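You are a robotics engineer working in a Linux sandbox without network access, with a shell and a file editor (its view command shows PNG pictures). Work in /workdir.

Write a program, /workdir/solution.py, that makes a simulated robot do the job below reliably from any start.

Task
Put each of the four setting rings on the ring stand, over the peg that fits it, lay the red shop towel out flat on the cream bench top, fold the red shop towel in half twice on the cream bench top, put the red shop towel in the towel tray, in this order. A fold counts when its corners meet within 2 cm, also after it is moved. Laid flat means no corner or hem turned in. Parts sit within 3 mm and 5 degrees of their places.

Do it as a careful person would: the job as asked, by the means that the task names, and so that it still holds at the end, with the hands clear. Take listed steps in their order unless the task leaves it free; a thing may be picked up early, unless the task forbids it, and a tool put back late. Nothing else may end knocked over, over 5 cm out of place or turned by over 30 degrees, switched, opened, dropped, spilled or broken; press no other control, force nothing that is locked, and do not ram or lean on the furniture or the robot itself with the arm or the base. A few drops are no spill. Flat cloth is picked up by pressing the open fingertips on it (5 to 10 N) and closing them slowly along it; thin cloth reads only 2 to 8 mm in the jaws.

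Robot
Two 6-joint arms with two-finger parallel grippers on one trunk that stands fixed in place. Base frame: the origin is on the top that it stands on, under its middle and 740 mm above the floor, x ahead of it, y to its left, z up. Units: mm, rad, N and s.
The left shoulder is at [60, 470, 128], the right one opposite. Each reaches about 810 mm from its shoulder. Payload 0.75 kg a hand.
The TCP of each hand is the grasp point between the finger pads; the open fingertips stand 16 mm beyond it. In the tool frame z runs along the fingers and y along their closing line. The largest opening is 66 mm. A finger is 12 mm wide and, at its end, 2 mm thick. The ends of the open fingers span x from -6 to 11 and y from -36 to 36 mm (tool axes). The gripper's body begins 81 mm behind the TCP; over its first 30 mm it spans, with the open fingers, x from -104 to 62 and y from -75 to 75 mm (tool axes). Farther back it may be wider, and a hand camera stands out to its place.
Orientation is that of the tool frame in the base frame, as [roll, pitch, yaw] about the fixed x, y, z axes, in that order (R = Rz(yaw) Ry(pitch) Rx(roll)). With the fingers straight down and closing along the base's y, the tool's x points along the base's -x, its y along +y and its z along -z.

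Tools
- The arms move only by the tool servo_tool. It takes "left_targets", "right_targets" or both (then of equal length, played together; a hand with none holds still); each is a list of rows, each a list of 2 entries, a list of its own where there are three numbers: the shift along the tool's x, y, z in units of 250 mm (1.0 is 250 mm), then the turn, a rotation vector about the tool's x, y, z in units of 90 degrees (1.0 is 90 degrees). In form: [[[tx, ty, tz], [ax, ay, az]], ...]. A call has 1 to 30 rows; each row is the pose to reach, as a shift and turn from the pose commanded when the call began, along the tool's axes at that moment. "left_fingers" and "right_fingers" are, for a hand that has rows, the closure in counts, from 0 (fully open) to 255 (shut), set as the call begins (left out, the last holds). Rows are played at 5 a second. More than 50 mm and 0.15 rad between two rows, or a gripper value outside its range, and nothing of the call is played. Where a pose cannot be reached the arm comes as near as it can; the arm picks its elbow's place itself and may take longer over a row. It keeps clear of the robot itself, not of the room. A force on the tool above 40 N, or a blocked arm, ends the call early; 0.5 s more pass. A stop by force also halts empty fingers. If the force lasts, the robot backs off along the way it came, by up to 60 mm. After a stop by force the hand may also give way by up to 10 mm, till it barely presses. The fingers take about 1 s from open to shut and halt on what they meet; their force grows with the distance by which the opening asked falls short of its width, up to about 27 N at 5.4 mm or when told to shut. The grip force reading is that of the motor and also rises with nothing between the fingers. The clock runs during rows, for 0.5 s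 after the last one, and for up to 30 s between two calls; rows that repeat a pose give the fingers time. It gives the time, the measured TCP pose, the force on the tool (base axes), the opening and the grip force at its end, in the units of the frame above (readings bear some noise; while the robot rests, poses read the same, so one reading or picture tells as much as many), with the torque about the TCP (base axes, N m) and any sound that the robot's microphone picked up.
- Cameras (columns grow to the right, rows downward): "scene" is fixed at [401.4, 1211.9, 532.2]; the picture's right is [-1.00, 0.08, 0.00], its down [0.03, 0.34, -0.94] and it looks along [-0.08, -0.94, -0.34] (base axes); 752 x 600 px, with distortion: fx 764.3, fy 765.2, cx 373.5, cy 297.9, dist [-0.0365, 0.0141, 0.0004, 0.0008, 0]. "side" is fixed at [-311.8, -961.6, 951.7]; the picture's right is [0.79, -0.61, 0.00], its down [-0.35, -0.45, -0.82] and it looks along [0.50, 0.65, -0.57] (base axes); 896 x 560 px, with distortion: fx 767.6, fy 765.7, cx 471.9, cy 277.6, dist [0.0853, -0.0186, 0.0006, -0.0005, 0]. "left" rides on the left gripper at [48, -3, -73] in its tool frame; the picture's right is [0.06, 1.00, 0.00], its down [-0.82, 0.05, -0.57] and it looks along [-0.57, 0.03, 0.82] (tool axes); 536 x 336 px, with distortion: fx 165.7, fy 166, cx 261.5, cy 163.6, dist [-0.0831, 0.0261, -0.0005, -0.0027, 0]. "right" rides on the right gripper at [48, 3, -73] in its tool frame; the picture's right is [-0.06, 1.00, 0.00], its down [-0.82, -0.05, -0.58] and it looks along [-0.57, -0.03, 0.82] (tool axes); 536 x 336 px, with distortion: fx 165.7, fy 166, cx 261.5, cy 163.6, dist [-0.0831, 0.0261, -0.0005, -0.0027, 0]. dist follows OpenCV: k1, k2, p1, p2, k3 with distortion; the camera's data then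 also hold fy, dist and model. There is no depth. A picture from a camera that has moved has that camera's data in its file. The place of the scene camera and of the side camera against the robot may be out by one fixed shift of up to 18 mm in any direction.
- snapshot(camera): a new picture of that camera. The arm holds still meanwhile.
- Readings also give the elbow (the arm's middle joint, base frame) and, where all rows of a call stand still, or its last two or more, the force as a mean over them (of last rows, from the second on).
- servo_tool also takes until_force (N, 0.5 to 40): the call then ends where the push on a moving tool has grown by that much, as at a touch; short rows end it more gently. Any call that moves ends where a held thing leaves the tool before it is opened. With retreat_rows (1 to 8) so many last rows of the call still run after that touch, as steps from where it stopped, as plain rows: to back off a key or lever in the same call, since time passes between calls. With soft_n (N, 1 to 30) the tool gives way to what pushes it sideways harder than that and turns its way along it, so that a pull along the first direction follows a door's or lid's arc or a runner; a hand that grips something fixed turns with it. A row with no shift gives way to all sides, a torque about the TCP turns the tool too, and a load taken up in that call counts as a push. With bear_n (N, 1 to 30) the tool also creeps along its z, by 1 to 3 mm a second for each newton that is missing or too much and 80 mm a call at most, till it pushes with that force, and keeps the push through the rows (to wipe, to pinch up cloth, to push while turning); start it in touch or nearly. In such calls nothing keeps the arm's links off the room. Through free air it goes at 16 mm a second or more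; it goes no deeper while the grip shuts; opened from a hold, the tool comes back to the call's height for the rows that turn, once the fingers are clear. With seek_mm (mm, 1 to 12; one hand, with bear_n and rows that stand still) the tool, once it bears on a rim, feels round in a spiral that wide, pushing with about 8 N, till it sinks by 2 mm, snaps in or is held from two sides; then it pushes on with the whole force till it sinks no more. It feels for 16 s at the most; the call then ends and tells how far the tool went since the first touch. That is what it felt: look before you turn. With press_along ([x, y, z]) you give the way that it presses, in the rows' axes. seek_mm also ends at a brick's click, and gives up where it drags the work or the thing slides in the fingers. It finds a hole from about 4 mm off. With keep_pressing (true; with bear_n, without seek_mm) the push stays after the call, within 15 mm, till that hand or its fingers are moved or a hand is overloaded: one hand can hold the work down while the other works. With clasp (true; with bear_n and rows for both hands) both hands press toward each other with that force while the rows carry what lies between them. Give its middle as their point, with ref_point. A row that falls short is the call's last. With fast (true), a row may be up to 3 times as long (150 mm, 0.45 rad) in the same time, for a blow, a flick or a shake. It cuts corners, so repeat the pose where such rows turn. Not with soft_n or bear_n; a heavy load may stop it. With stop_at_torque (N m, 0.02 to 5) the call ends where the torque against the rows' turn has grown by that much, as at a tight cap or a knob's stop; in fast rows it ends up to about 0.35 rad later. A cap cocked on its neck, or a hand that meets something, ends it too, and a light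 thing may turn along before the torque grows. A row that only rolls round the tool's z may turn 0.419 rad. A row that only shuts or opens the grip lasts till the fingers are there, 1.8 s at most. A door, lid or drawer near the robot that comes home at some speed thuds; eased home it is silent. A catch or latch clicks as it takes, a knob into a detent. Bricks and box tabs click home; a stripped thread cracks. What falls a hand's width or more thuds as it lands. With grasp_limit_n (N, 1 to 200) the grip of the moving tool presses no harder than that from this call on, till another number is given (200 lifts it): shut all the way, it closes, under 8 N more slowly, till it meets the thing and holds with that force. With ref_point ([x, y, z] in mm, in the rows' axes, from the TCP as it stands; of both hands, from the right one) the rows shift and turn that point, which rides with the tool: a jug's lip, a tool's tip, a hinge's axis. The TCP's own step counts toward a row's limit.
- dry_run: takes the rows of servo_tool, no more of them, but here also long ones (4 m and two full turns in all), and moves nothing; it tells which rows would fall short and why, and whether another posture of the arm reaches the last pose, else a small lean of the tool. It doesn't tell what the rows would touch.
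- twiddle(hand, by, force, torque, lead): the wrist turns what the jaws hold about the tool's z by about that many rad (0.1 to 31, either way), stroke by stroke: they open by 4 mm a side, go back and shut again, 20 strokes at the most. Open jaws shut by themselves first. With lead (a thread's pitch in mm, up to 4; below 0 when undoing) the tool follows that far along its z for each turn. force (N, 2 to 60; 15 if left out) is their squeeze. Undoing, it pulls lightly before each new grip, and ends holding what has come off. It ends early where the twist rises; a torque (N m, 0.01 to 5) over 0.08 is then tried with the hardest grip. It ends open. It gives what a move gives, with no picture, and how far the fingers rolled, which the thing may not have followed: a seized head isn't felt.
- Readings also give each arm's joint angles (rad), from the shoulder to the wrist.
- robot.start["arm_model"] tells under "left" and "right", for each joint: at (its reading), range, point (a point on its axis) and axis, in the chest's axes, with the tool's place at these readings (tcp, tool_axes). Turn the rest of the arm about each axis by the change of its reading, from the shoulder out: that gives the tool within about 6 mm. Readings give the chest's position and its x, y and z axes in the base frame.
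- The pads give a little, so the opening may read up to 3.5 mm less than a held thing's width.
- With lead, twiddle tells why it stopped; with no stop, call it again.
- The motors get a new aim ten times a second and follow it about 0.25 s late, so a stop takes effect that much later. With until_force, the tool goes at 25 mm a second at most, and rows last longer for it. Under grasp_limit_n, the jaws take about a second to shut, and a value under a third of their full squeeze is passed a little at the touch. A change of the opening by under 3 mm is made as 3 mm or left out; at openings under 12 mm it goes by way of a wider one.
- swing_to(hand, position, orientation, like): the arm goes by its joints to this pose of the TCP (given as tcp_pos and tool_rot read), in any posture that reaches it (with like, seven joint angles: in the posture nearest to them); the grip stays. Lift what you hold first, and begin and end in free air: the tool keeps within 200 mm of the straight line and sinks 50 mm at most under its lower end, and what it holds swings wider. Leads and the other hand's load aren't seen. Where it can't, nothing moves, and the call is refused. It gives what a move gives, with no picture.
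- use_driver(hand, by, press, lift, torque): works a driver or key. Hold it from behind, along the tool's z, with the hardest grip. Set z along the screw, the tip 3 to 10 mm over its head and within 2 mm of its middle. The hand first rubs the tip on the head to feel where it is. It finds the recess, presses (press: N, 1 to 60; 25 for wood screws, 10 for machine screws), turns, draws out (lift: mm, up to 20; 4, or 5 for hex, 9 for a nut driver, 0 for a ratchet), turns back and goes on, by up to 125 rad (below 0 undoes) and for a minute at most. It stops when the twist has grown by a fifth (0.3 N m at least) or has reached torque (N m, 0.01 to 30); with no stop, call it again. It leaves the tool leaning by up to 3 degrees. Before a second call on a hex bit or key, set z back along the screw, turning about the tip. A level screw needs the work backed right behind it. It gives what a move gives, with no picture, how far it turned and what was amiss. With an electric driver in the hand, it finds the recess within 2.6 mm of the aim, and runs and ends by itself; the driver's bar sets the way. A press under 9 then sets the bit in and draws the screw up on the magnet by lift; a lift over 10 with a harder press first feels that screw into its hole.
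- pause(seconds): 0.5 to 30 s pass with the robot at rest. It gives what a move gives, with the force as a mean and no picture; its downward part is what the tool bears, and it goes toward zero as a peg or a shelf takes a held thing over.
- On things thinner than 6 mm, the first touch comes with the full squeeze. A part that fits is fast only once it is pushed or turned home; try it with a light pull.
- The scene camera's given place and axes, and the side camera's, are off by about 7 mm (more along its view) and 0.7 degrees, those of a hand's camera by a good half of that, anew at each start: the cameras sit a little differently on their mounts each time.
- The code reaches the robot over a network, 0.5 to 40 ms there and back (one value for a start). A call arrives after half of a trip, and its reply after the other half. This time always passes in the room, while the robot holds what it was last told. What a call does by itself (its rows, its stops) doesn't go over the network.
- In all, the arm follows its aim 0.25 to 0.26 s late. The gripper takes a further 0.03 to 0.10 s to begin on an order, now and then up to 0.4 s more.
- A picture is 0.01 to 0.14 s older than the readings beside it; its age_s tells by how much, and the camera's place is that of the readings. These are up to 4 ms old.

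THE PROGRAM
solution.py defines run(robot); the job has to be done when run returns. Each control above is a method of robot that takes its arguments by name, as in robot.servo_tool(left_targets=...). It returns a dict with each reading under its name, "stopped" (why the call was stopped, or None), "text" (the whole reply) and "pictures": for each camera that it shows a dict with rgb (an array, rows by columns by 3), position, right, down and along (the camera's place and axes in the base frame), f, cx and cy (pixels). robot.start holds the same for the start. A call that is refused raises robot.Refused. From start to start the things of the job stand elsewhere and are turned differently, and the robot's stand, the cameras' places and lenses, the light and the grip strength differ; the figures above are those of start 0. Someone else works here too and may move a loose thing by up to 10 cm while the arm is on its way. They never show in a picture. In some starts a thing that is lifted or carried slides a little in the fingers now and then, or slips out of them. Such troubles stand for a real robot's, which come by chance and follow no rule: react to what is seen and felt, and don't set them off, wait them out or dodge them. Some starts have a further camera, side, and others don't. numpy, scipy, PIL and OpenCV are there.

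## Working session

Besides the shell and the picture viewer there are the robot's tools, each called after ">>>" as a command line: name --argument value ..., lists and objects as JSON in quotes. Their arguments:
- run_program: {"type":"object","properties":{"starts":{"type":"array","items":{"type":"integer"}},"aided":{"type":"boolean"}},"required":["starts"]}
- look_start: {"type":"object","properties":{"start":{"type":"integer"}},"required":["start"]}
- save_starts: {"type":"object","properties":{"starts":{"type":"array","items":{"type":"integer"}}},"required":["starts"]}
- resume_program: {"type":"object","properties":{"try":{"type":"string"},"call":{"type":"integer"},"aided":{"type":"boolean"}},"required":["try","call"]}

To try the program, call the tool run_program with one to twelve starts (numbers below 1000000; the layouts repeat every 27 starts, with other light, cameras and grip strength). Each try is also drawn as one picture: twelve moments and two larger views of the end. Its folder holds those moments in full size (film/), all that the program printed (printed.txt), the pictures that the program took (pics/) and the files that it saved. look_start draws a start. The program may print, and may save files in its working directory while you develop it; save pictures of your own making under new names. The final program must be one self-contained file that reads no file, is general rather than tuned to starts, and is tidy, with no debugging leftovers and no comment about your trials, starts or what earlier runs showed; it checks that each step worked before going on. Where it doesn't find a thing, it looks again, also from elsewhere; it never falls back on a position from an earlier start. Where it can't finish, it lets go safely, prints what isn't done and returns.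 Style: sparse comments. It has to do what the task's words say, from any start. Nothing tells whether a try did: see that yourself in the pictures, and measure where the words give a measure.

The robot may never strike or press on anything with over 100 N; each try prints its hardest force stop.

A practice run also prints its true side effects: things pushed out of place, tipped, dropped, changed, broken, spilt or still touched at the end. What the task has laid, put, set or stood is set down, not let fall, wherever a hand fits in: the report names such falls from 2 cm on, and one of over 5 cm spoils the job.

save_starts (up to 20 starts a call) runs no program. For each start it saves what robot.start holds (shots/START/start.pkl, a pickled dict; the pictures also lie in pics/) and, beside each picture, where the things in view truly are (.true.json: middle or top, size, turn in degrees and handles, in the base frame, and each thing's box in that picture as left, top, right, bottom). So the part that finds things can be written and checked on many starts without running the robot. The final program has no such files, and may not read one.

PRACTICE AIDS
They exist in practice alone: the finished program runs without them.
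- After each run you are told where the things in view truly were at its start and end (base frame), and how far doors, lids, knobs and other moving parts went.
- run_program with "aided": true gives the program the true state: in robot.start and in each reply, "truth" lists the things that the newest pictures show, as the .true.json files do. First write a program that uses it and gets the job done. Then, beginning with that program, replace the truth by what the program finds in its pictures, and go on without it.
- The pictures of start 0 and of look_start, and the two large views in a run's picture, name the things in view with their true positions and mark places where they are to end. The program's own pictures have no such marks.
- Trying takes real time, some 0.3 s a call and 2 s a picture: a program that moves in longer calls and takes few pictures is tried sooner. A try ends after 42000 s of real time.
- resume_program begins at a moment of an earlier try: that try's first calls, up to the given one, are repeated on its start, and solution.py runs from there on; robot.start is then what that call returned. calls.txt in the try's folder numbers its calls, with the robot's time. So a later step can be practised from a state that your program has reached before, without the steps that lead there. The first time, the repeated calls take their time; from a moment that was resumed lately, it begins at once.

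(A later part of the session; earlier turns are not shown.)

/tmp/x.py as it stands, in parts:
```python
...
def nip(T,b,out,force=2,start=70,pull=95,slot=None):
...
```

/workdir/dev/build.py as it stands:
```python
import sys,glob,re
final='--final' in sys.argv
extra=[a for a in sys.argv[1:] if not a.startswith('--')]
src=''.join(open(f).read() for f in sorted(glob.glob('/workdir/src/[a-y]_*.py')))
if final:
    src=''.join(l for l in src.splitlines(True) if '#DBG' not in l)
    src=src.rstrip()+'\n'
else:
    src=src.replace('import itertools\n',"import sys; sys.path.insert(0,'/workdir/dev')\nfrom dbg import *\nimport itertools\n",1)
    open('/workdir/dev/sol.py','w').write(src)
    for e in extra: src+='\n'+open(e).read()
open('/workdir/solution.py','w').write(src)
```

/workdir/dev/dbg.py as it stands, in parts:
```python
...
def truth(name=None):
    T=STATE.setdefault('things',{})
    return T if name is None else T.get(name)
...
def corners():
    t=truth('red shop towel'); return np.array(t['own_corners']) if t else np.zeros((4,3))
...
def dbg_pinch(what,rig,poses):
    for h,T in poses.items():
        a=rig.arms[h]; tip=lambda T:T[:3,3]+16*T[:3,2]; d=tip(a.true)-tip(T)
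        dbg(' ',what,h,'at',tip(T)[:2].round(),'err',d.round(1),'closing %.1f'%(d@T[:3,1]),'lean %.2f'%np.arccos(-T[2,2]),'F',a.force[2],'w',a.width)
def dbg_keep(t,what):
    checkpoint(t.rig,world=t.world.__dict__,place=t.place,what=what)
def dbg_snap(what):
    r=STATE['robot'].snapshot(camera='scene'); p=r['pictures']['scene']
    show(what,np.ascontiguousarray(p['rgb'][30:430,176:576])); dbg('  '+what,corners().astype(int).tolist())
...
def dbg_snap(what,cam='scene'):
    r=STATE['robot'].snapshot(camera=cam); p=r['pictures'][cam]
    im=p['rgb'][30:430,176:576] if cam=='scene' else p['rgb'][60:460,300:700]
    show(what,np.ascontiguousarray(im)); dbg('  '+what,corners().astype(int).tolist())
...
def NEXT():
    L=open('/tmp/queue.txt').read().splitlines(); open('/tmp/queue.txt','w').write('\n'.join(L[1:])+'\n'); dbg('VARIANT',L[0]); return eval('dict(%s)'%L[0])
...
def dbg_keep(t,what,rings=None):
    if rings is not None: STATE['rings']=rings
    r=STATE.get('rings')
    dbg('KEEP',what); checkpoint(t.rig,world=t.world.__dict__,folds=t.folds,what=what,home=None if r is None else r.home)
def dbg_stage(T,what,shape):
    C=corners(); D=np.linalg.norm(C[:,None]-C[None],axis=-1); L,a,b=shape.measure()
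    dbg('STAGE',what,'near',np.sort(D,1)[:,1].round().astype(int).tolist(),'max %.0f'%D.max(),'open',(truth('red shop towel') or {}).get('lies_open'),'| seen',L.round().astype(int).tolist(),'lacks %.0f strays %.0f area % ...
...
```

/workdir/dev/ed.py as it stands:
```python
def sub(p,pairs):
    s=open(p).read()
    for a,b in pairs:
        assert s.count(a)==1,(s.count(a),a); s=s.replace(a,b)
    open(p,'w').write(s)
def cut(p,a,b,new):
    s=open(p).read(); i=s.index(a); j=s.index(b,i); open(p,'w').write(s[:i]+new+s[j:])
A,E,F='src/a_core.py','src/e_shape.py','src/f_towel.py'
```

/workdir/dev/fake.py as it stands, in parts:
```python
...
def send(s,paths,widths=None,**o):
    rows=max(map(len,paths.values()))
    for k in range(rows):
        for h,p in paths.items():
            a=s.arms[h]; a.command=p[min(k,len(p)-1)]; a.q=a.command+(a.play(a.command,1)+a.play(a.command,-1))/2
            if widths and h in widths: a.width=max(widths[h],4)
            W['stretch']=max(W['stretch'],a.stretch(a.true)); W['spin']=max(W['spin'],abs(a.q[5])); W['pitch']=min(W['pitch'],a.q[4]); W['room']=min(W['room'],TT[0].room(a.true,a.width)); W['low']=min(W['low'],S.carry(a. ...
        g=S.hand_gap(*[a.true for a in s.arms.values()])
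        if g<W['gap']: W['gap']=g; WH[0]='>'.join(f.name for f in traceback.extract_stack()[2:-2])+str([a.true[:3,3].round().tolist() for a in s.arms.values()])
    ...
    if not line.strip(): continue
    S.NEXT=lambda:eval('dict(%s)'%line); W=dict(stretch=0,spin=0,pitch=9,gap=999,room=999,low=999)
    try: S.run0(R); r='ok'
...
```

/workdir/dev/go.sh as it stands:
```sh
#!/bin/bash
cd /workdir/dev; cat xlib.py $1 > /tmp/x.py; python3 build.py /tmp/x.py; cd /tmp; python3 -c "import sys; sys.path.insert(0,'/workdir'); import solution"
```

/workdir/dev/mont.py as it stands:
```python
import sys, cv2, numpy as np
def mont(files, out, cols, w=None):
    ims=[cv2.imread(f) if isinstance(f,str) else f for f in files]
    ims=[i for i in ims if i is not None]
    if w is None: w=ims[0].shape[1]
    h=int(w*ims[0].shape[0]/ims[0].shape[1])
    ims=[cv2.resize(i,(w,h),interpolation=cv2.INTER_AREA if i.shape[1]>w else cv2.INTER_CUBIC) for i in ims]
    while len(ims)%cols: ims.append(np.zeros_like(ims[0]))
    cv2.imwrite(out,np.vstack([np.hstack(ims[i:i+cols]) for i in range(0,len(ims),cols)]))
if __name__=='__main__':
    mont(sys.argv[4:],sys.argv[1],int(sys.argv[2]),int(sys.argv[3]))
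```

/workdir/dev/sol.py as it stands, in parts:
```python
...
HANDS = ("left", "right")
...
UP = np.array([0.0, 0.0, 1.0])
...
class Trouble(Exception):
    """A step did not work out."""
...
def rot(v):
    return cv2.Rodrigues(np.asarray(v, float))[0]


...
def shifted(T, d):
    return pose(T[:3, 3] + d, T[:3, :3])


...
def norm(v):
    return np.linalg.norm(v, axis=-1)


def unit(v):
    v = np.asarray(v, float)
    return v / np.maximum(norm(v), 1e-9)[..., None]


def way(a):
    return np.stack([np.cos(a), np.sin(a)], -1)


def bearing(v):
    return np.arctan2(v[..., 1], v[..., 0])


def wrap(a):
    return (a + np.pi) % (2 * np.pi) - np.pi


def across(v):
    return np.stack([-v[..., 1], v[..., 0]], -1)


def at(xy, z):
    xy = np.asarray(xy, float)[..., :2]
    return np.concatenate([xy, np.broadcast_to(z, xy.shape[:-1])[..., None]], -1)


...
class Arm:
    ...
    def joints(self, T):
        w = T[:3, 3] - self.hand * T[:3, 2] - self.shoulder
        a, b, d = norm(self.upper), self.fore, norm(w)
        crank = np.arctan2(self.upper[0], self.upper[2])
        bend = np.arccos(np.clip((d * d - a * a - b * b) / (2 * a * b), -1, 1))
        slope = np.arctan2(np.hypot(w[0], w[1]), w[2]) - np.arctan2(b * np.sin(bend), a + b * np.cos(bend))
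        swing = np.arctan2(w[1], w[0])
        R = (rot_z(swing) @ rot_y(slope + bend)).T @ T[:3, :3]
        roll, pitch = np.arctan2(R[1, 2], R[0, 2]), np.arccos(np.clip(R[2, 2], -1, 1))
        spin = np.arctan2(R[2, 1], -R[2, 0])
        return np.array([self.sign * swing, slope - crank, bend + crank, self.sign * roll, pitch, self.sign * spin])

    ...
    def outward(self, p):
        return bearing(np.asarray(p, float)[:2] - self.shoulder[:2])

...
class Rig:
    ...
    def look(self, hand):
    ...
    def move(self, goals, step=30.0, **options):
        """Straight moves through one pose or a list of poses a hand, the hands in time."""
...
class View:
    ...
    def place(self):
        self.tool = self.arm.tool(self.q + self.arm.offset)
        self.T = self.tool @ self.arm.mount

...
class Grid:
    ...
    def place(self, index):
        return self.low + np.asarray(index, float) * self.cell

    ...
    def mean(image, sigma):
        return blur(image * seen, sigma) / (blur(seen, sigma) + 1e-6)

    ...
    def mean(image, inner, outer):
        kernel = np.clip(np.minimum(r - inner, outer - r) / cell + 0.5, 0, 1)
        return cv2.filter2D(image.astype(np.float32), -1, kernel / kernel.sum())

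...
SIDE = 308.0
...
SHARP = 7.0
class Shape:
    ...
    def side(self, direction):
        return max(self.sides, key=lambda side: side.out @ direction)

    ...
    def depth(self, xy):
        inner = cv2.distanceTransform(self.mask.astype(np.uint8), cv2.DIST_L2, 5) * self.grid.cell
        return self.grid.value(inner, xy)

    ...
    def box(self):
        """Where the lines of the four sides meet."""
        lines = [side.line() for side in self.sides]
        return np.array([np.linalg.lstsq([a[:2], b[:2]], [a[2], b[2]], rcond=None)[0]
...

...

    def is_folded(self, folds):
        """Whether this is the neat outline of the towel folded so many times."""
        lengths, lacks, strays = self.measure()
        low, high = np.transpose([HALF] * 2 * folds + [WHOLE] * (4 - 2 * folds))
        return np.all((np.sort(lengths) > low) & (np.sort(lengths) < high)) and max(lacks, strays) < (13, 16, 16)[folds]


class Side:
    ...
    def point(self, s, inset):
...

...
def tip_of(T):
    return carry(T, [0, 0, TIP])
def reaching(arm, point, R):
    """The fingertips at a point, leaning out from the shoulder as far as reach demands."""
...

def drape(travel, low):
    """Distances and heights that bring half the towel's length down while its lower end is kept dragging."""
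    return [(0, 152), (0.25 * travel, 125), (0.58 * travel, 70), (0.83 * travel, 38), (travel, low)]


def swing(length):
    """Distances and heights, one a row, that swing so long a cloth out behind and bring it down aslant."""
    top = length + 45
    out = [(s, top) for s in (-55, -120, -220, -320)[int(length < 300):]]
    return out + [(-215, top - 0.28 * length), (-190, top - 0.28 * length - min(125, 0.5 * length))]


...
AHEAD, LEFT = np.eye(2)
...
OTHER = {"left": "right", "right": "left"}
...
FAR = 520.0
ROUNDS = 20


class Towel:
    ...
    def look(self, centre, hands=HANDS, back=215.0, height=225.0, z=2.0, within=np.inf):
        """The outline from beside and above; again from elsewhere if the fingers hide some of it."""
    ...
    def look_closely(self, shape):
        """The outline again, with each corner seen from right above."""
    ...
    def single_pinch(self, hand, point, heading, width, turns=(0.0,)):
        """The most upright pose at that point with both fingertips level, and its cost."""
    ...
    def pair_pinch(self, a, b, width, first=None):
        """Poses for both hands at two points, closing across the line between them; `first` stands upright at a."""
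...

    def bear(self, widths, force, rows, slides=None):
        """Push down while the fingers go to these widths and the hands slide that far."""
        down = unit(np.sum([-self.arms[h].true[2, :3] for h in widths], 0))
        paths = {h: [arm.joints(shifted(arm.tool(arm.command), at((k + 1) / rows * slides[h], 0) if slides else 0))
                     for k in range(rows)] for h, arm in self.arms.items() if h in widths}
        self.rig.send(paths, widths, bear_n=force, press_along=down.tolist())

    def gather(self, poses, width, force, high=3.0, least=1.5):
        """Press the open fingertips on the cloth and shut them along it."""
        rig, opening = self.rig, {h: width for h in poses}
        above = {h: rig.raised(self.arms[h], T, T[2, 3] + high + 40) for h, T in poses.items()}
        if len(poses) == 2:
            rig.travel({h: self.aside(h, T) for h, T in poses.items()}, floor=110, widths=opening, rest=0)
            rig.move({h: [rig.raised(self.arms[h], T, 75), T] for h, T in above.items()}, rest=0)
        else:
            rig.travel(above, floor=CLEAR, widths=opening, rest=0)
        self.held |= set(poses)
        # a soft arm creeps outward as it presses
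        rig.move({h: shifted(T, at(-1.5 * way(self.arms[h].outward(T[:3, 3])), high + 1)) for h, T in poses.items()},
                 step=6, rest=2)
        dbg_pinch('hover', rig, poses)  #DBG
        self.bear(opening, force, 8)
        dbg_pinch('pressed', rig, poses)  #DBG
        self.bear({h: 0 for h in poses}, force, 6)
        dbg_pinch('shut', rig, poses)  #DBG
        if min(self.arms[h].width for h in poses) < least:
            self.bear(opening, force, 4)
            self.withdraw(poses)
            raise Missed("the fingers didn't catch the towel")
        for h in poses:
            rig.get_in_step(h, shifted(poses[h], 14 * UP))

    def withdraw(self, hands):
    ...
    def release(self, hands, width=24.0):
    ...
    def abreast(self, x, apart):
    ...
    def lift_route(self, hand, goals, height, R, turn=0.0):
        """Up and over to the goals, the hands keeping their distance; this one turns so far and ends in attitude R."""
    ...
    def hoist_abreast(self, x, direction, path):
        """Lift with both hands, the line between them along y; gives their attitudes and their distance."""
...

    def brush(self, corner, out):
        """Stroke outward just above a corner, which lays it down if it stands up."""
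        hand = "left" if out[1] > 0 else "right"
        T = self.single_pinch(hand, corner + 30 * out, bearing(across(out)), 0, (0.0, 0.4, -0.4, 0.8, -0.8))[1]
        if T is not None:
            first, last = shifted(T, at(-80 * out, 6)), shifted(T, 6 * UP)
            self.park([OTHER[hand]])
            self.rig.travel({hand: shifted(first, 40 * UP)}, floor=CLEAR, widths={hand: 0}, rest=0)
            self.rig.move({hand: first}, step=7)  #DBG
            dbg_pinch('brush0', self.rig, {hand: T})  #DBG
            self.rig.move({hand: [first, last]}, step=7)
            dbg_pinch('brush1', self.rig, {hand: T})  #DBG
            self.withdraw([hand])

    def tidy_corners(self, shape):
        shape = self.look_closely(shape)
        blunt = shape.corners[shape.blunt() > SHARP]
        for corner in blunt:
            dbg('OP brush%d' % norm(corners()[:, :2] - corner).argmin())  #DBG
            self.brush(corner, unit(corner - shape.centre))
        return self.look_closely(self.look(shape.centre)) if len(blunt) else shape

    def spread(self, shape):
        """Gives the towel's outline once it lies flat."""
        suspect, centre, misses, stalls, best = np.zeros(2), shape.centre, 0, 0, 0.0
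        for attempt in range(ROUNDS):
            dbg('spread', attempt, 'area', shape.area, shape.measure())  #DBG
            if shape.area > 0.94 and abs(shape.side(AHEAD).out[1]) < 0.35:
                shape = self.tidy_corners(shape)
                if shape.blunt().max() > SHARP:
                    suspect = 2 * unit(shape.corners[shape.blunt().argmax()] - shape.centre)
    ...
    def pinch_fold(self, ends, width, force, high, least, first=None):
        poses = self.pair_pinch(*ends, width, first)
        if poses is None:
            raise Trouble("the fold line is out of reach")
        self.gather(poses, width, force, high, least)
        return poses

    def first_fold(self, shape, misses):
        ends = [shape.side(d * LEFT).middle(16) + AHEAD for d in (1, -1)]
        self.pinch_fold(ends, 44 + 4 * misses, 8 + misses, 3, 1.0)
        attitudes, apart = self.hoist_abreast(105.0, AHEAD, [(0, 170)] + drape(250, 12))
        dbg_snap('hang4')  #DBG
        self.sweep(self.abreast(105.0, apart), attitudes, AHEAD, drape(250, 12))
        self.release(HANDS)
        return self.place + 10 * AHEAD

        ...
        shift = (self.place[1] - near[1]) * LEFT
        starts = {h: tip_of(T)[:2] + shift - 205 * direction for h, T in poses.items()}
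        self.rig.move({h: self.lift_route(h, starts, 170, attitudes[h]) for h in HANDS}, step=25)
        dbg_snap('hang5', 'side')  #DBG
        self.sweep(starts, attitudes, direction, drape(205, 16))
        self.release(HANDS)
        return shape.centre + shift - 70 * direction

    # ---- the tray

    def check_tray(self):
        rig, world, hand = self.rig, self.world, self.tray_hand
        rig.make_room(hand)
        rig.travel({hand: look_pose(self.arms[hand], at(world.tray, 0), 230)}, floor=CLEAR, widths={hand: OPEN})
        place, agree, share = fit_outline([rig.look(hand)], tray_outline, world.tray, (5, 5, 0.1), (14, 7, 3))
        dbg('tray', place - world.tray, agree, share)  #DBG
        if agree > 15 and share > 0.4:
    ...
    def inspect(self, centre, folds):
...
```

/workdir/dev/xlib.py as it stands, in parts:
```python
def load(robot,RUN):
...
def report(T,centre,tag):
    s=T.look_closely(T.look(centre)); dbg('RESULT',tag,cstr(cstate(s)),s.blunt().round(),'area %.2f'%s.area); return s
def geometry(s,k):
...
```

```bash
cd /workdir && cp -r src src_bak071 && python3 - <<'E'
import sys; sys.path.insert(0,'dev')
from ed import *
sub(F,[('''    def gather(self, poses, width, force, high=3.0, least=1.5):
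        """Press the open fingertips on the cloth and shut them along it."""
        rig, opening''','''    def hover(self, poses, width, high):
        rig, opening'''),
('''        self.held |= set(poses)
        # a soft''','''        # a soft'''),
('''        dbg_pinch('hover', rig, poses)  #DBG
''','''        dbg_pinch('hover', rig, poses)  #DBG

    def gather(self, poses, width, force, high=3.0, least=1.5):
        """Press the open fingertips on the cloth and shut them along it."""
        rig, opening = self.rig, {h: width for h in poses}
        self.hover(poses, width, high)
        self.held |= set(poses)
'''),
("def bear(self, widths, force, rows, slides=None):","def bear(self, widths, force, rows, slides=None, **options):"),
("bear_n=force, press_along=down.tolist())","bear_n=force, press_along=down.tolist(), **options)")])
cut(F,"    def brush(","    def tidy_corners",'''    def fingertip(self, hand, start, slide, heading, width=0.0):
        """A pose at `start` from which the hand can slide that far."""
        end = max(start, start + slide, key=lambda p: norm(p - self.place))
        T = self.single_pinch(hand, end, heading, width, (0.0, 0.4, -0.4, 0.8, -0.8))[1]
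        if T is None:
            raise Trouble("a corner of the towel is out of reach")
        return shifted(T, at(start - end, 0))

    def drag(self, slides, width, force):
        opening = {h: width for h in slides}
        self.bear(opening, force, 6)
        self.bear(opening, force, int(max(map(norm, slides.values())) / 7) + 3, {h: s + 4 * unit(s) for h, s in slides.items()})

    def untuck(self, shape, k):
        """Draw a turned-in corner out from under a fingertip, which unrolls it."""
        tip = shape.box()[k]
        out = unit(tip - shape.box()[k - 2])
        hand = "left" if out[1] > 0 else "right"
        lacks = np.argmax(shape.depth(tip - np.arange(100)[:, None] * out) > 0.5)
        inside = 2 * lacks + NIP['start']
        slide = -(inside + NIP['more']) * out
        poses = {hand: self.fingertip(hand, tip - inside * out, 0, bearing(across(out))),
                 OTHER[hand]: self.fingertip(OTHER[hand], tip - NIP['far'] * out, slide, bearing(out), NIP['width'])}
        dbg('OP untuck%d' % norm(corners()[:, :2] - tip).argmin(), lacks)  #DBG
        self.hover(poses, 0, 5)
        self.bear({hand: 0}, NIP['light'], 7, keep_pressing=True)
        dbg_pinch('nip0', self.rig, poses)  #DBG
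        self.drag({OTHER[hand]: slide}, NIP['width'], NIP['firm'])
        dbg_pinch('nip1', self.rig, poses)  #DBG
        self.withdraw(HANDS)

    def square(self, shape):
        """Slide two opposite corners to where they belong."""
        centre = np.clip(shape.corners.mean(0), self.place - [25, 12], self.place + [110, 25])
        outs = np.sign(shape.corners - shape.corners.mean(0))
        slides = centre + SIDE / 2 * outs - shape.corners
        k = np.sum(slides * outs, 1).argmax()
        ends = dict(zip(HANDS, sorted((k, k - 2), key=lambda j: -outs[j, 1])))
        spots = shape.corners - 24 * unit(shape.corners - shape.centre)
        slides += NIP['over'] * outs
        dbg('OP square', slides[list(ends.values())].round().tolist())  #DBG
        self.hover({h: self.fingertip(h, spots[j], slides[j], self.arms[h].outward(spots[j])) for h, j in ends.items()}, 0, 4)
        self.drag({h: slides[j] for h, j in ends.items()}, 0, NIP['press'])
        self.withdraw(HANDS)

''')
sub(F,[("ROUNDS = 20\n","ROUNDS = 20\nNIP = dict(start=30, more=22, far=350, width=50, light=1, firm=12, over=2, press=5)\n")])
sub(E,[('''    def is_folded(''','''    def skew(self):
        """How far two opposite sides are shifted against each other."""
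        first, second = norm(self.corners[:2] - self.corners[2:])
        return (first - second) / np.sqrt(2)

    def is_folded(''')])
sub('dev/xlib.py',[("'area %.2f'%s.area); return s","'area %.2f skew %.0f turn %.2f'%(s.area,s.skew(),bearing(s.side(AHEAD).out)),[int(x.length) for x in s.sides],[int(x.bow) for x in s.sides],'top',truth('red shop towel')['top_z']); return s")])
E
cat > dev/x_k2.py <<'E'
def run0(robot):
    v=NEXT(); T=load(robot,v.pop('ck')); k=v.pop('k',None); n=v.pop('n',4); NIP.update(v)
    s=report(T,corners()[:,:2].mean(0),'before')
    if k is not None:
        T.untuck(s,norm(s.box()-corners()[k,:2]).argmin()); dbg_snap('after'); s=report(T,corners()[:,:2].mean(0),'nipped')
    for _ in range(n):
        T.square(s); s=report(T,s.centre,'squared'); dbg_keep(T,'sq')
E
dev/go.sh x_k2.py; echo "ck='070_start40/ck_181',k=1" > /tmp/queue.txt; AFTER=6 python3 dev/fake.py
```

```text
ck='070_start40/ck_181',k=1 -> {'stretch': 522.82, 'spin': 2.21, 'pitch': 0.79, 'gap': 62.42, 'room': 29.21, 'low': 36.9} ok 
```

>>> resume_program --try "070_start40" --call 181 --aided true

```text
start 40: the program ran to its end; ended at 401 s after 109 calls; force stops 0; side effects: none; picture: runs/074_start40/film.png
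truly, at the start (base frame, mm): ring stand middle [579.0, 304.0, 21.0], turned -146.0 degrees; tiny setting ring middle [404.0, -546.0, 8.0], turned -106.0 degrees; small setting ring middle [540.0, -369.0, 8.0], turned -37.0 degrees; middle setting ring middle [526.0, -223.0, 8.0], turned -151.0 degrees; large setting ring middle [652.0, -296.0, 8.0], turned -109.0 degrees; red shop towel middle [265.0, 337.0, 17.0], its own corners [[238.0, 333.0, 1.0], [201.0, 272.0, 7.0], [188.0, 291.0, 29.0], [381.0, 425.0, 1.0]], 24% lying open; cream bench top top [335.0, 30.0, 0.0], turned -90.0 degrees; towel tray top [320.0, -320.0, 4.0], turned -90.0 degrees; towel tray middle [320.0, -320.0, 15.0], turned -90.0 degrees
truly, at the end (base frame, mm): ring stand middle [579.0, 304.0, 21.0], turned -146.0 degrees; tiny setting ring middle [404.0, -546.0, 8.0], turned -106.0 degrees; small setting ring middle [540.0, -369.0, 8.0], turned -37.0 degrees; middle setting ring middle [526.0, -223.0, 8.0], turned -151.0 degrees; large setting ring middle [652.0, -296.0, 8.0], turned -109.0 degrees; red shop towel middle [275.0, 39.0, 1.0], its own corners [[119.0, 192.0, 2.0], [134.0, -106.0, 1.0], [432.0, -117.0, 1.0], [432.0, 199.0, 1.0]], 98% lying open; cream bench top top [335.0, 30.0, 0.0], turned -90.0 degrees; towel tray top [320.0, -320.0, 4.0], turned -90.0 degrees; towel tray middle [320.0, -320.0, 15.0], turned -90.0 degrees
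```

```bash
cd /workdir && cat > dev/res.sh <<'E'
#!/bin/bash
# res.sh n : logs of the last n runs and a montage of their RESULT shapes
cd /workdir; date; F=""
for d in $(ls -d runs/* | tail -$1); do grep -hE "VARIANT|RESULT|nip[01]|OP |CRASH|Error|Trouble|TROUBLE|STAGE" $d/log.txt | cut -d'|' -f1,2 | cut -c1-170
for n in $(grep -hE "RESULT|STAGE" $d/log.txt | grep -v before | cut -d' ' -f1 | tr -d '['); do F="$F $(printf '%s/%04d_shape.png' $d $n)"; done; done
python3 dev/mont.py /tmp/m.png 5 320 $F
E
chmod +x dev/res.sh; dev/res.sh 1
```

```text
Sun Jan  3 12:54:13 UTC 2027
[0 0s] VARIANT ck='070_start40/ck_181',k=1
[193 279s] RESULT before .12/2 A44/1 .7/1 .3/1 [3. 8. 1. 2.] area 1.01 skew 10 turn -0.00 [304, 312, 282, 309] [1, 18, 2, 5] top 13.00
[193 279s] OP untuck1 20
[197 290s]   nip0 right at [133. -76.] err [-1.  -1.4  2.7] closing -1.7 lean 0.00 F 2.28 w 0.00
[197 290s]   nip0 left at [329. 123.] err [0.2 0.5 5.3] closing 0.2 lean 0.00 F 2.02 w 0.00
[199 296s]   nip1 right at [133. -76.] err [ 1.4 -1.7  2.3] closing -0.2 lean 0.00 F 5.10 w 0.00
[199 296s]   nip1 left at [329. 123.] err [58.  55.4  1.7] closing -2.4 lean 0.00 F 12.00 w 49.20
[214 311s] RESULT nipped .8/2 A22/1 .9/1 .2/1 [4. 8. 2. 2.] area 0.94 skew -16 turn -0.07 [300, 290, 287, 311] [4, 3, 9, 4] top 15.00
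[214 311s] OP square [[-13.0, -18.0], [20.0, -31.0]]
[233 334s] RESULT squared .5/2 A22/1 .6/1 .2/1 [ 4. 10.  2.  2.] area 1.01 skew 5 turn -0.00 [308, 294, 307, 314] [2, 4, 9, 2] top 11.00
[233 334s] OP square [[2.0, -2.0], [-3.0, -15.0]]
[252 356s] RESULT squared .2/2 A24/1 .5/1 .6/1 [ 2.  4. 10.  2.] area 1.02 skew 1 turn 0.00 [315, 310, 300, 307] [1, 1, 4, 9] top 7.00
[252 356s] OP square [[2.0, -4.0], [-4.0, -4.0]]
[271 379s] RESULT squared .3/2 A24/1 .6/1 .6/1 [ 4. 10.  1.  2.] area 1.02 skew -0 turn -0.00 [310, 301, 308, 314] [1, 4, 9, 1] top 7.00
[271 379s] OP square [[1.0, -2.0], [-2.0, -5.0]]
[290 401s] RESULT squared .4/2 A23/1 .7/1 .5/1 [ 3. 10.  2.  2.] area 1.02 skew -0 turn -0.00 [311, 301, 307, 314] [1, 4, 9, 1] top 7.00
```

View /tmp/m.png

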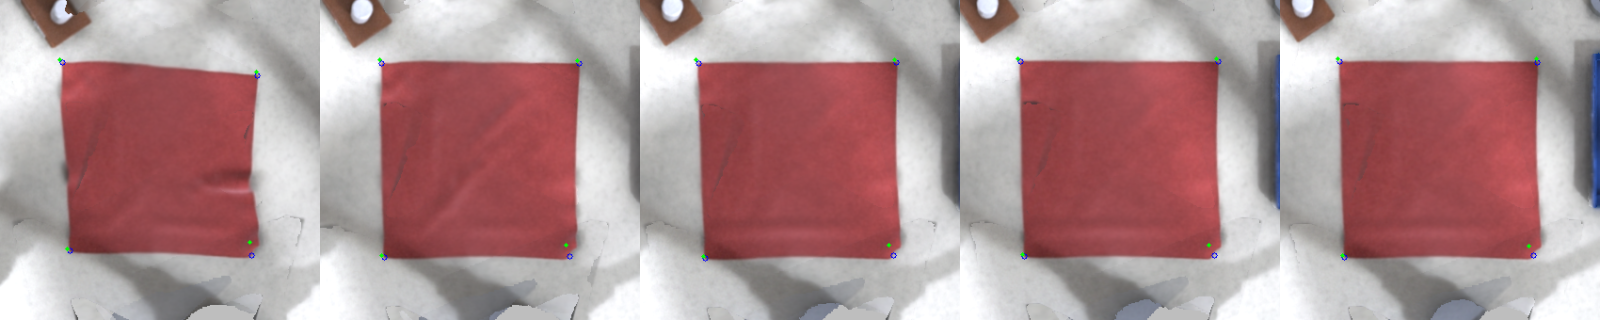

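```bash
cd /workdir && cat > dev/x_k2.py <<'E'
def run0(robot):
    v=NEXT(); T=load(robot,v.pop('ck')); k=v.pop('k',None)
    s=report(T,corners()[:,:2].mean(0),'before')
    for op in v['ops']:
        if isinstance(op,dict): NIP.update(op)
        elif op=='n': T.untuck(s,norm(s.box()-corners()[k,:2]).argmin()); dbg_snap('after'); s=report(T,corners()[:,:2].mean(0),'nipped')
        elif op=='s': T.square(s); s=report(T,s.centre,'squared'); dbg_keep(T,'sq')
        elif op in (1,2,3): s=T.inspect((T.first_fold,T.second_fold,T.stow)[op-1](s,0),op); dbg_stage(T,'step%d'%op,s)
E
dev/go.sh x_k2.py; cat > /tmp/queue.txt <<'E'
ck='070_start40/ck_181',k=1,ops=[dict(more=50),'n']
ck='070_start40/ck_181',k=1,ops=['n','s',dict(more=50,light=2),'n','s','s']
E
```

```text
(no output)
```

>>> resume_program --try "070_start40" --call 181 --aided true

```text
start 40: the program ran to its end; ended at 312 s after 33 calls; force stops 0; side effects: none; picture: runs/075_start40/film.png
truly, at the start (base frame, mm): ring stand middle [579.0, 304.0, 21.0], turned -146.0 degrees; tiny setting ring middle [404.0, -546.0, 8.0], turned -106.0 degrees; small setting ring middle [540.0, -369.0, 8.0], turned -37.0 degrees; middle setting ring middle [526.0, -223.0, 8.0], turned -151.0 degrees; large setting ring middle [652.0, -296.0, 8.0], turned -109.0 degrees; red shop towel middle [265.0, 337.0, 17.0], its own corners [[238.0, 333.0, 1.0], [201.0, 272.0, 7.0], [188.0, 291.0, 29.0], [381.0, 425.0, 1.0]], 24% lying open; cream bench top top [335.0, 30.0, 0.0], turned -90.0 degrees; towel tray top [320.0, -320.0, 4.0], turned -90.0 degrees; towel tray middle [320.0, -320.0, 15.0], turned -90.0 degrees
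truly, at the end (base frame, mm): ring stand middle [579.0, 304.0, 21.0], turned -146.0 degrees; tiny setting ring middle [404.0, -546.0, 8.0], turned -106.0 degrees; small setting ring middle [540.0, -369.0, 8.0], turned -37.0 degrees; middle setting ring middle [526.0, -223.0, 8.0], turned -151.0 degrees; large setting ring middle [652.0, -296.0, 8.0], turned -109.0 degrees; red shop towel middle [277.0, 81.0, 1.0], its own corners [[136.0, 225.0, 2.0], [121.0, -80.0, 1.0], [420.0, -67.0, 1.0], [434.0, 244.0, 1.0]], 89% lying open; cream bench top top [335.0, 30.0, 0.0], turned -90.0 degrees; towel tray top [320.0, -320.0, 4.0], turned -90.0 degrees; towel tray middle [320.0, -320.0, 15.0], turned -90.0 degrees
```

>>> resume_program --try "070_start40" --call 181 --aided true

```text
start 40: the program ran to its end; ended at 369 s after 76 calls; force stops 0; side effects: none; picture: runs/076_start40/film.png
truly, at the start (base frame, mm): ring stand middle [579.0, 304.0, 21.0], turned -146.0 degrees; tiny setting ring middle [404.0, -546.0, 8.0], turned -106.0 degrees; small setting ring middle [540.0, -369.0, 8.0], turned -37.0 degrees; middle setting ring middle [526.0, -223.0, 8.0], turned -151.0 degrees; large setting ring middle [652.0, -296.0, 8.0], turned -109.0 degrees; red shop towel middle [265.0, 337.0, 17.0], its own corners [[238.0, 333.0, 1.0], [201.0, 272.0, 7.0], [188.0, 291.0, 29.0], [381.0, 425.0, 1.0]], 24% lying open; cream bench top top [335.0, 30.0, 0.0], turned -90.0 degrees; towel tray top [320.0, -320.0, 4.0], turned -90.0 degrees; towel tray middle [320.0, -320.0, 15.0], turned -90.0 degrees
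truly, at the end (base frame, mm): ring stand middle [579.0, 304.0, 21.0], turned -146.0 degrees; tiny setting ring middle [404.0, -546.0, 8.0], turned -106.0 degrees; small setting ring middle [540.0, -369.0, 8.0], turned -37.0 degrees; middle setting ring middle [526.0, -223.0, 8.0], turned -151.0 degrees; large setting ring middle [652.0, -296.0, 8.0], turned -109.0 degrees; red shop towel middle [366.0, 162.0, 4.0], its own corners [[235.0, 332.0, 2.0], [215.0, 26.0, 1.0], [498.0, -7.0, 1.0], [472.0, 247.0, 1.0]], 79% lying open; cream bench top top [335.0, 30.0, 0.0], turned -90.0 degrees; towel tray top [320.0, -320.0, 4.0], turned -90.0 degrees; towel tray middle [320.0, -320.0, 15.0], turned -90.0 degrees
crash
```

```bash
cd /workdir && dev/res.sh 2
```

```text
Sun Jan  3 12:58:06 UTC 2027
[0 0s] VARIANT ck='070_start40/ck_181',k=1,ops=[dict(more=50),'n']
[193 279s] RESULT before .12/2 A44/1 .7/1 .3/1 [3. 8. 1. 2.] area 1.01 skew 10 turn -0.00 [304, 312, 282, 309] [1, 18, 2, 5] top 13.00
[193 279s] OP untuck1 21
[197 290s]   nip0 right at [134. -75.] err [ 0.4 -1.6  2.7] closing -0.9 lean 0.00 F 2.35 w 0.00
[197 290s]   nip0 left at [329. 123.] err [-0.1 -0.6  5.5] closing -0.4 lean 0.00 F 2.05 w 0.00
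[199 297s]   nip1 right at [134. -75.] err [ 3.5 -1.4  2.5] closing 1.5 lean 0.00 F 5.80 w 0.00
[199 297s]   nip1 left at [329. 123.] err [79.2 76.4  2.1] closing -2.8 lean 0.00 F 11.30 w 49.50
[214 312s] RESULT nipped .10/2 .2/1 .10/1 .6/1 [3. 2. 1. 1.] area 0.93 skew -31 turn -0.04 [297, 302, 298, 309] [6, 4, 11, 2] top 12.00
[0 0s] VARIANT ck='070_start40/ck_181',k=1,ops=['n','s',dict(more=50,light=2),'n','s','s']
[193 279s] RESULT before .12/2 A44/1 .7/1 .3/1 [3. 8. 1. 2.] area 1.01 skew 10 turn -0.00 [304, 313, 281, 309] [1, 19, 2, 5] top 13.00
[193 279s] OP untuck1 20
[197 290s]   nip0 right at [133. -76.] err [ 0.2 -1.7  2.9] closing -1.1 lean 0.00 F 2.15 w 0.00
[197 290s]   nip0 left at [329. 123.] err [-0.7 -0.2  5.4] closing 0.4 lean 0.00 F 2.03 w 0.00
[199 296s]   nip1 right at [133. -76.] err [ 2.1 -1.2  2.2] closing 0.6 lean 0.00 F 6.60 w 0.00
[199 296s]   nip1 left at [329. 123.] err [60.3 56.1  1.8] closing -3.6 lean 0.00 F 11.40 w 49.20
[214 311s] RESULT nipped .6/2 .8/1 .8/1 .3/1 [3. 1. 1. 2.] area 0.96 skew -19 turn -0.07 [299, 309, 293, 308] [5, 2, 15, 3] top 15.00
[214 311s] OP square [[-15.0, -37.0], [18.0, -42.0]]
[233 334s] RESULT squared .5/2 .5/1 .4/1 .1/1 [3. 1. 1. 2.] area 1.02 skew -2 turn -0.00 [308, 309, 311, 314] [3, 4, 6, 2] top 7.00
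[233 334s] OP untuck1 0
[237 346s]   nip0 right at [154. -68.] err [ 0.2 -0.6  2.2] closing -0.3 lean 0.00 F 4.12 w 0.00
[237 346s]   nip0 left at [382. 157.] err [-0.8  0.8  5.4] closing 1.1 lean 0.00 F 1.79 w 0.00
[239 352s]   nip1 right at [154. -68.] err [ 1.8 -3.   2.6] closing -0.8 lean 0.00 F 0.40 w 0.00
[239 352s]   nip1 left at [382. 157.] err [57.5 54.7  2.2] closing -1.4 lean 0.00 F 12.50 w 50.40
[257 369s] RESULT nipped .12/2 A14/1 .12/1 A25/1 [ 3. -1.  2. 29.] area 0.81 skew 63 turn 0.11 [247, 305, 283, 255] [21, 6, 23, 36] top 28.00
[257 369s] OP square [[41.0, -29.0], [-17.0, -119.0]]
[257 369s] CRASH Traceback (most recent call last):
    raise Trouble("a corner of the towel is out of reach")
<run_path>.Trouble: a corner of the towel is out of reach
```

View /tmp/m.png

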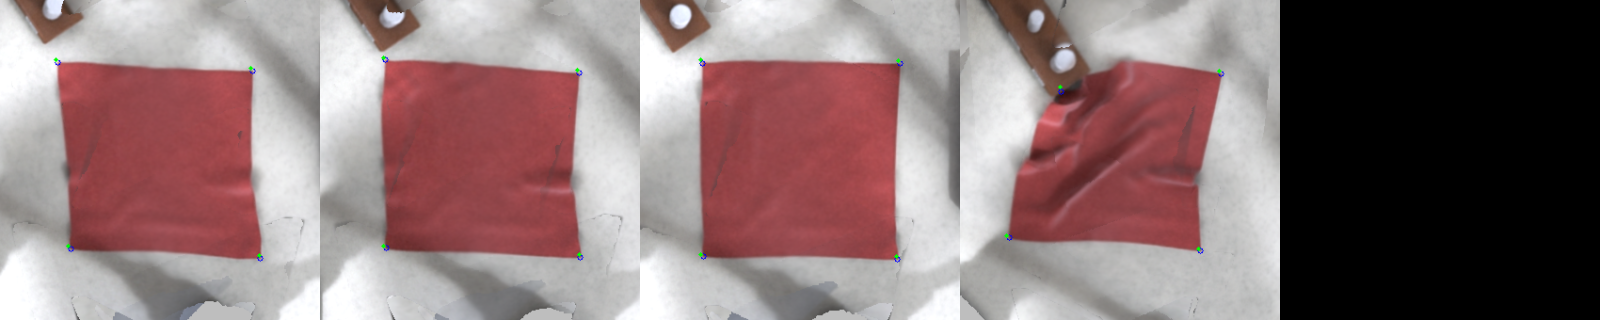

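```bash
cd /workdir && python3 - <<'E'
import sys; sys.path.insert(0,'dev')
from ed import *
cut(F,"    def drag(","    def spread(",'''    def drag(self, slides, width, force):
        """Press the fingertips on the cloth and slide it along."""
        opening, rows = {h: width for h in slides}, int(max(map(norm, slides.values())) / 7) + 3
        self.bear(opening, force, 6)
        self.bear(opening, force, rows, {h: slide + 4 * unit(slide) for h, slide in slides.items()})

    def untuck(self, shape, k):
        """Draw a turned-in corner out from under a fingertip, which unrolls it."""
        box = shape.box()
        tip, out = box[k], unit(box[k] - box[k - 2])
        hand = "left" if out[1] > 0 else "right"
        inside = 2 * np.argmax(shape.depth(tip - np.arange(60)[:, None] * out) > 0.5) + 30
        pull = -min(inside + 35, 115) * out
        end = np.clip(shape.centre + pull, self.place - [35, 35], self.place + [110, 55])
        lead = end - pull - shape.centre
        poses = {hand: self.fingertip(hand, tip - inside * out, lead, bearing(across(out))),
                 OTHER[hand]: self.fingertip(OTHER[hand], box[k - 2] + 85 * out, lead + pull, bearing(out), 50)}
        dbg('OP untuck%d' % norm(corners()[:, :2] - tip).argmin(), inside, lead)  #DBG
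        self.hover(poses, 0, 5)
        if norm(lead) > 8:
            self.drag({h: lead for h in HANDS}, 0, 5)
            self.rig.move({h: shifted(arm.true, 20 * UP) for h, arm in self.arms.items()}, step=10)
            self.rig.move({h: shifted(T, at(lead, 6)) for h, T in poses.items()}, step=6)
        self.bear({hand: 0}, 1, 7, keep_pressing=True)
        dbg_pinch('nip0', self.rig, poses)  #DBG
        self.drag({OTHER[hand]: pull}, 50, 12)
        dbg_pinch('nip1', self.rig, poses)  #DBG
        self.withdraw(HANDS)
        return end

    def square(self, shape):
        """Slide two opposite corners to where they belong."""
        middle = shape.corners.mean(0)
        centre, outs = np.clip(middle, self.place - [25, 12], self.place + [110, 25]), np.sign(shape.corners - middle)
        slides = centre + (SIDE / 2 + 2) * outs - shape.corners
        spots = shape.corners - 24 * unit(shape.corners - middle)
        k = np.sum((slides * outs).reshape(2, 2, 2), (0, 2)).argmax()
        ends = dict(zip(HANDS, sorted((k, k + 2), key=lambda j: -outs[j, 1])))
        dbg('OP square', slides[list(ends.values())].round().tolist())  #DBG
        self.hover({h: self.fingertip(h, spots[j], slides[j], self.arms[h].outward(spots[j])) for h, j in ends.items()}, 0, 4)
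        self.drag({h: slides[j] for h, j in ends.items()}, 0, 5)
        return centre

    def tidy(self, shape):
        """Work on the corners of an open towel; gives its outline and whether it now lies flat and square."""
        squared, untucked = 0, False
        for step in range(10):
            shape = self.look_closely(shape)
            blunt, skewed = shape.blunt(), abs(shape.skew()) > 4.5 or abs(shape.side(AHEAD).out[1]) > 0.045
            if blunt.max() < SHARP and shape.is_folded(0) and (not skewed or squared > 2):
                return shape, True
            if step == 9 or squared and shape.area < 0.93:
                return shape, False
            untucked = not untucked and (blunt.max() >= SHARP or squared > 1 and not shape.is_folded(0))
            squared = 0 if untucked else squared + 1
            centre = self.untuck(shape, blunt.argmax()) if untucked else self.square(shape)
            dbg_keep(self, 'tidy')  #DBG
            shape = self.look(centre)

''')
sub(F,[("NIP = dict(start=30, more=22, far=350, width=50, light=1, firm=12, over=2, press=5)\n","NIP = dict(W1=44, F1=8, b1=1, t1=0.0, W2=50, Wn=50, F2=10, b2=3, t2=0.7, tf=0.0, near=18, far=12)\n"),
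("rig, opening = self.rig, {h: width for h in poses}\n        above","rig, opening = self.rig, dict(zip(poses, np.broadcast_to(width, len(poses))))\n        above"),
("rig, opening = self.rig, {h: width for h in poses}\n        self.hover","rig, opening = self.rig, dict(zip(poses, np.broadcast_to(width, len(poses))))\n        self.hover"),
("poses = self.pair_pinch(*ends, width, first)","poses = self.pair_pinch(*ends, np.max(width), first)")])
cut(F,"    def first_fold(","    # ---- the tray",'''    def lay_down(self, starts, attitudes, direction, travel, tilts):
        """Bring a hanging fold down; fingers that point along the trailing cloth keep its layers from shifting."""
        axis = at(across(direction), 0)
        self.rig.move({h: [reaching(self.arms[h], at(p + s * direction, z), rot(share * tilts[h] * axis) @ attitudes[h])
                           for s, z, share in drape(travel)] for h, p in starts.items()}, step=20)
        dbg_snap('down')  #DBG
        self.release(HANDS)

    def first_fold(self, shape, misses):
        ends = [shape.side(d * LEFT).middle(16) + NIP['b1'] * AHEAD for d in (1, -1)]
        self.pinch_fold(ends, NIP['W1'] + 4 * misses, NIP['F1'] + misses, 3, 1.0)
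        attitudes, apart = self.hoist_abreast(105.0, AHEAD, [(0, 170), (120, 70), (250, 12)])
        dbg_snap('hang4')  #DBG
        self.lay_down(self.abreast(105.0, apart), attitudes, AHEAD, 250, {h: NIP['t1'] for h in HANDS})
        return self.place + 10 * AHEAD

    def second_fold(self, shape, misses):
        hand, edge, crease = self.tray_hand, shape.side(-AHEAD), shape.side(AHEAD)
        direction = unit(edge.point(edge.length - 25, 0) - edge.point(25, 0))
        inward, near = across(direction), edge.middle(NIP['near']) - NIP['b2'] * direction
        ends = near, near + inward * ((crease.middle(NIP['far']) - near) @ inward)
        widths = np.array([NIP['Wn'] if h == hand else NIP['W2'] for h in HANDS])
        poses = self.pinch_fold(ends, widths + 4 * misses, NIP['F2'] + misses, 4, 1.5, hand)
        attitudes = {h: T[:3, :3] for h, T in poses.items()}
        shift = (self.place[1] - near[1]) * LEFT
        starts = {h: tip_of(T)[:2] + shift - 205 * direction for h, T in poses.items()}
        self.rig.move({h: self.lift_route(h, starts, 170, attitudes[h]) for h in HANDS}, step=25)
        dbg_snap('hang5', 'side')  #DBG
        self.lay_down(starts, attitudes, direction, 205, {hand: NIP['t2'], OTHER[hand]: NIP['tf']})
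        return shape.centre + shift - 70 * direction

''')
cut(E,"def drape(","def swing(",'''def drape(travel):
    """Distances, heights and shares of tilt that bring half the towel's length down with its lower end dragging."""
    return [(0, 152, 0.5), (0.25 * travel, 125, 0.8), (0.58 * travel, 72, 1), (travel - 16, 42, 1), (travel, 14, 0.6)]


''')
E
dev/go.sh x_k2.py; grep checkpoint runs/076*/log.txt; cat > /tmp/queue.txt <<'E'
ck='070_start21/ck_195',ops=[dict(W1=34,t1=1.0),1]
ck='070_start21/ck_195',ops=[dict(W1=34,t1=0.7),1]
ck='070_start91/ck_216',ops=[dict(W1=34,t1=1.0),1]
ck='070_start21/ck_211',ops=[dict(t2=1.15,tf=0.8,Wn=38),2]
ck='070_start21/ck_211',ops=[dict(t2=1.15,tf=0.,Wn=38),2]
ck='070_start21/ck_211',ops=[dict(t2=1.0,tf=1.0,Wn=38),2]
E
python3 - <<'E'
import sys; sys.path.insert(0,'/workdir/dev')
from ed import *
sub('dev/fake.py',[("W['pitch']=min(W['pitch'],a.q[4]);","W['pitch']=min(W['pitch'],a.q[4]); W['limit']=min(W['limit'],(a.q-a.limits[:,0]).min(),(a.limits[:,1]-a.q).min()); W['roll']=max(W['roll'],abs(a.q[3]));"),("low=999)","low=999,limit=9,roll=0)")])
E
python3 dev/fake.py | sed "s/'//g"; python3 -c "
import pickle; d=pickle.load(open('shots/0/start.pkl','rb')); print(d['arm_model']['left']['range'])"
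```

```text
[233 334s] checkpoint 233 12:57:02
ck=070_start21/ck_195,ops=[dict(W1=34,t1=1.0),1] -> {stretch: 579.62, spin: 1.12, pitch: 0.88, gap: 12.3, room: 30.49, low: 7.05, limit: 0.15, roll: 0.67} -1].q))
                                                 ^^^^^^^^^^^
AttributeError: View object has no attribute q
 first_fold>lay_down>move[[114.0, 167.0, 165.0], [114.0, -97.0, 163.0]]
ck=070_start21/ck_195,ops=[dict(W1=34,t1=0.7),1] -> {stretch: 565.56, spin: 1.09, pitch: 0.88, gap: 12.31, room: 30.49, low: 28.04, limit: 0.33, roll: 0.5} -1].q))
                                                 ^^^^^^^^^^^
AttributeError: View object has no attribute q
 first_fold>lay_down>move[[128.0, 167.0, 158.0], [128.0, -97.0, 157.0]]
ck=070_start91/ck_216,ops=[dict(W1=34,t1=1.0),1] -> {stretch: 580.15, spin: 1.13, pitch: 1.02, gap: 17.64, room: 47.75, low: 7.09, limit: 0.15, roll: 0.65} ok 
ck=070_start21/ck_211,ops=[dict(t2=1.15,tf=0.8,Wn=38),2] -> {stretch: 580.46, spin: 1.94, pitch: 0.55, gap: 17.21, room: 45.93, low: 29.4, limit: 0.37, roll: 0.19} e 290, in follow
    raise Refusal("the wrist cant follow that way")
solution.Refusal: the wrist cant follow that way
 
ck=070_start21/ck_211,ops=[dict(t2=1.15,tf=0.,Wn=38),2] -> {stretch: 580.46, spin: 1.94, pitch: 0.55, gap: 17.21, room: 45.93, low: 29.4, limit: 0.37, roll: 0.19} e 290, in follow
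    raise Refusal("the wrist cant follow that way")
solution.Refusal: the wrist cant follow that way
 
ck=070_start21/ck_211,ops=[dict(t2=1.0,tf=1.0,Wn=38),2] -> {stretch: 580.46, spin: 1.94, pitch: 0.55, gap: 17.21, room: 45.93, low: 29.4, limit: 0.37, roll: 0.19} e 290, in follow
    raise Refusal("the wrist cant follow that way")
solution.Refusal: the wrist cant follow that way
 
[[-3.05433, 3.05433], [-1.81514, 1.22173], [0.0, 0.0], [0.03491, 3.10669], [-3.05433, 3.05433], [-1.8326, 2.19911], [-3.05433, 3.05433]]
```

```bash
cd /workdir && cat > /tmp/queue.txt <<'E'
ck='070_start21/ck_211',ops=[dict(t2=0.85,tf=0.8,Wn=38),2]
ck='070_start21/ck_211',ops=[dict(t2=0.95,tf=0.8,Wn=38),2]
E
python3 dev/fake.py | sed "s/'//g"; cat > /tmp/queue.txt <<'E'
ck='076_start40/ck_233',ops=[dict(W1=34,t1=0.9,b1=8,t2=0.85,tf=0.8,Wn=36),1,2,3]
ck='076_start40/ck_233',ops=[dict(W1=34,t1=0.0,b1=-8,t2=0.7,tf=0.0,Wn=36),1,2,3]
E
```

```text
ck=070_start21/ck_211,ops=[dict(t2=0.85,tf=0.8,Wn=38),2] -> {stretch: 580.46, spin: 1.94, pitch: 0.55, gap: 17.21, room: 45.93, low: 29.4, limit: 0.37, roll: 0.19} e 290, in follow
    raise Refusal("the wrist cant follow that way")
solution.Refusal: the wrist cant follow that way
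 
ck=070_start21/ck_211,ops=[dict(t2=0.95,tf=0.8,Wn=38),2] -> {stretch: 580.46, spin: 1.94, pitch: 0.55, gap: 17.21, room: 45.93, low: 29.4, limit: 0.37, roll: 0.19} e 290, in follow
    raise Refusal("the wrist cant follow that way")
solution.Refusal: the wrist cant follow that way
 
```

```bash
cd /workdir && python3 - <<'E'
import sys; sys.path.insert(0,'dev')
from ed import *
sub(A,[("""        return np.array([self.sign * swing, slope - crank""","""        if abs(roll) > 2.0 and pitch < 0.8:
            roll, pitch, spin = wrap(roll + np.pi), -pitch, wrap(spin + np.pi)
        return np.array([self.sign * swing, slope - crank""")])
sub(F,[("""        axis = at(across(direction), 0)
        self.rig.move({h: [reaching(self.arms[h], at(p + s * direction, z), rot(share * tilts[h] * axis) @ attitudes[h])
                           for s, z, share in drape(travel)] for h, p in starts.items()}, step=20)
""","""        def station(hand, s, z, share):
            arm, point = self.arms[hand], starts[hand] + s * direction
            home = -way(arm.outward(point))
            # the wrist passes its straight posture only in the arm's own plane
            axis = at(across(home if home @ direction > 0.9 else direction), 0)
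            return reaching(arm, at(point, z), rot(share * tilts[hand] * axis) @ attitudes[hand])

        self.rig.move({h: [station(h, *place) for place in drape(travel)] for h in HANDS}, step=20)
""")])
E
dev/go.sh x_k2.py; cat > /tmp/queue.txt <<'E'
ck='070_start21/ck_211',ops=[dict(t2=1.15,tf=0.8,Wn=38),2]
ck='070_start21/ck_211',ops=[dict(t2=1.15,tf=0.,Wn=38),2]
ck='070_start91/ck_232',ops=[dict(t2=1.15,tf=0.8,Wn=38),2]
E
python3 dev/fake.py | sed "s/'//g" | grep ck=; cat > /tmp/queue.txt <<'E'
ck='076_start40/ck_233',ops=[dict(W1=34,t1=0.9,b1=8,t2=1.1,tf=0.7,Wn=36),1,2,3]
ck='076_start40/ck_233',ops=[dict(W1=34,t1=0.0,b1=-8,t2=0.7,tf=0.0,Wn=36),1,2,3]
E
```

```text
ck=070_start21/ck_211,ops=[dict(t2=1.15,tf=0.8,Wn=38),2] -> {stretch: 588.82, spin: 2.14, pitch: -0.58, gap: 17.21, room: 14.26, low: 3.72, limit: 0.11, roll: 0.27} ok 
ck=070_start21/ck_211,ops=[dict(t2=1.15,tf=0.,Wn=38),2] -> {stretch: 580.7, spin: 2.14, pitch: -0.58, gap: 17.21, room: 14.26, low: 3.72, limit: 0.37, roll: 0.19} ok 
ck=070_start91/ck_232,ops=[dict(t2=1.15,tf=0.8,Wn=38),2] -> {stretch: 584.83, spin: 2.11, pitch: -0.54, gap: 25.46, room: 13.52, low: 3.9, limit: 0.05, roll: 0.23} ok 
```

>>> resume_program --try "076_start40" --call 233 --aided true

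```text
start 40: the program ran to its end; ended at 361 s after 19 calls; force stops 0; side effects: shop towel is still touched; picture: runs/077_start40/film.png
truly, at the start (base frame, mm): ring stand middle [579.0, 304.0, 21.0], turned -146.0 degrees; tiny setting ring middle [404.0, -546.0, 8.0], turned -106.0 degrees; small setting ring middle [540.0, -369.0, 8.0], turned -37.0 degrees; middle setting ring middle [526.0, -223.0, 8.0], turned -151.0 degrees; large setting ring middle [652.0, -296.0, 8.0], turned -109.0 degrees; red shop towel middle [265.0, 337.0, 17.0], its own corners [[238.0, 333.0, 1.0], [201.0, 272.0, 7.0], [188.0, 291.0, 29.0], [381.0, 425.0, 1.0]], 24% lying open; cream bench top top [335.0, 30.0, 0.0], turned -90.0 degrees; towel tray top [320.0, -320.0, 4.0], turned -90.0 degrees; towel tray middle [320.0, -320.0, 15.0], turned -90.0 degrees
truly, at the end (base frame, mm): ring stand middle [579.0, 304.0, 21.0], turned -146.0 degrees; tiny setting ring middle [404.0, -546.0, 8.0], turned -106.0 degrees; small setting ring middle [540.0, -369.0, 8.0], turned -37.0 degrees; middle setting ring middle [526.0, -223.0, 8.0], turned -151.0 degrees; large setting ring middle [652.0, -296.0, 8.0], turned -109.0 degrees; red shop towel middle [134.0, 97.0, 34.0], its own corners [[169.0, 243.0, 7.0], [87.0, -27.0, 1.0], [108.0, -35.0, 1.0], [221.0, 161.0, 20.0]], 28% lying open; cream bench top top [335.0, 30.0, 0.0], turned -90.0 degrees; towel tray top [320.0, -320.0, 4.0], turned -90.0 degrees; towel tray middle [320.0, -320.0, 15.0], turned -90.0 degrees
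crash
```

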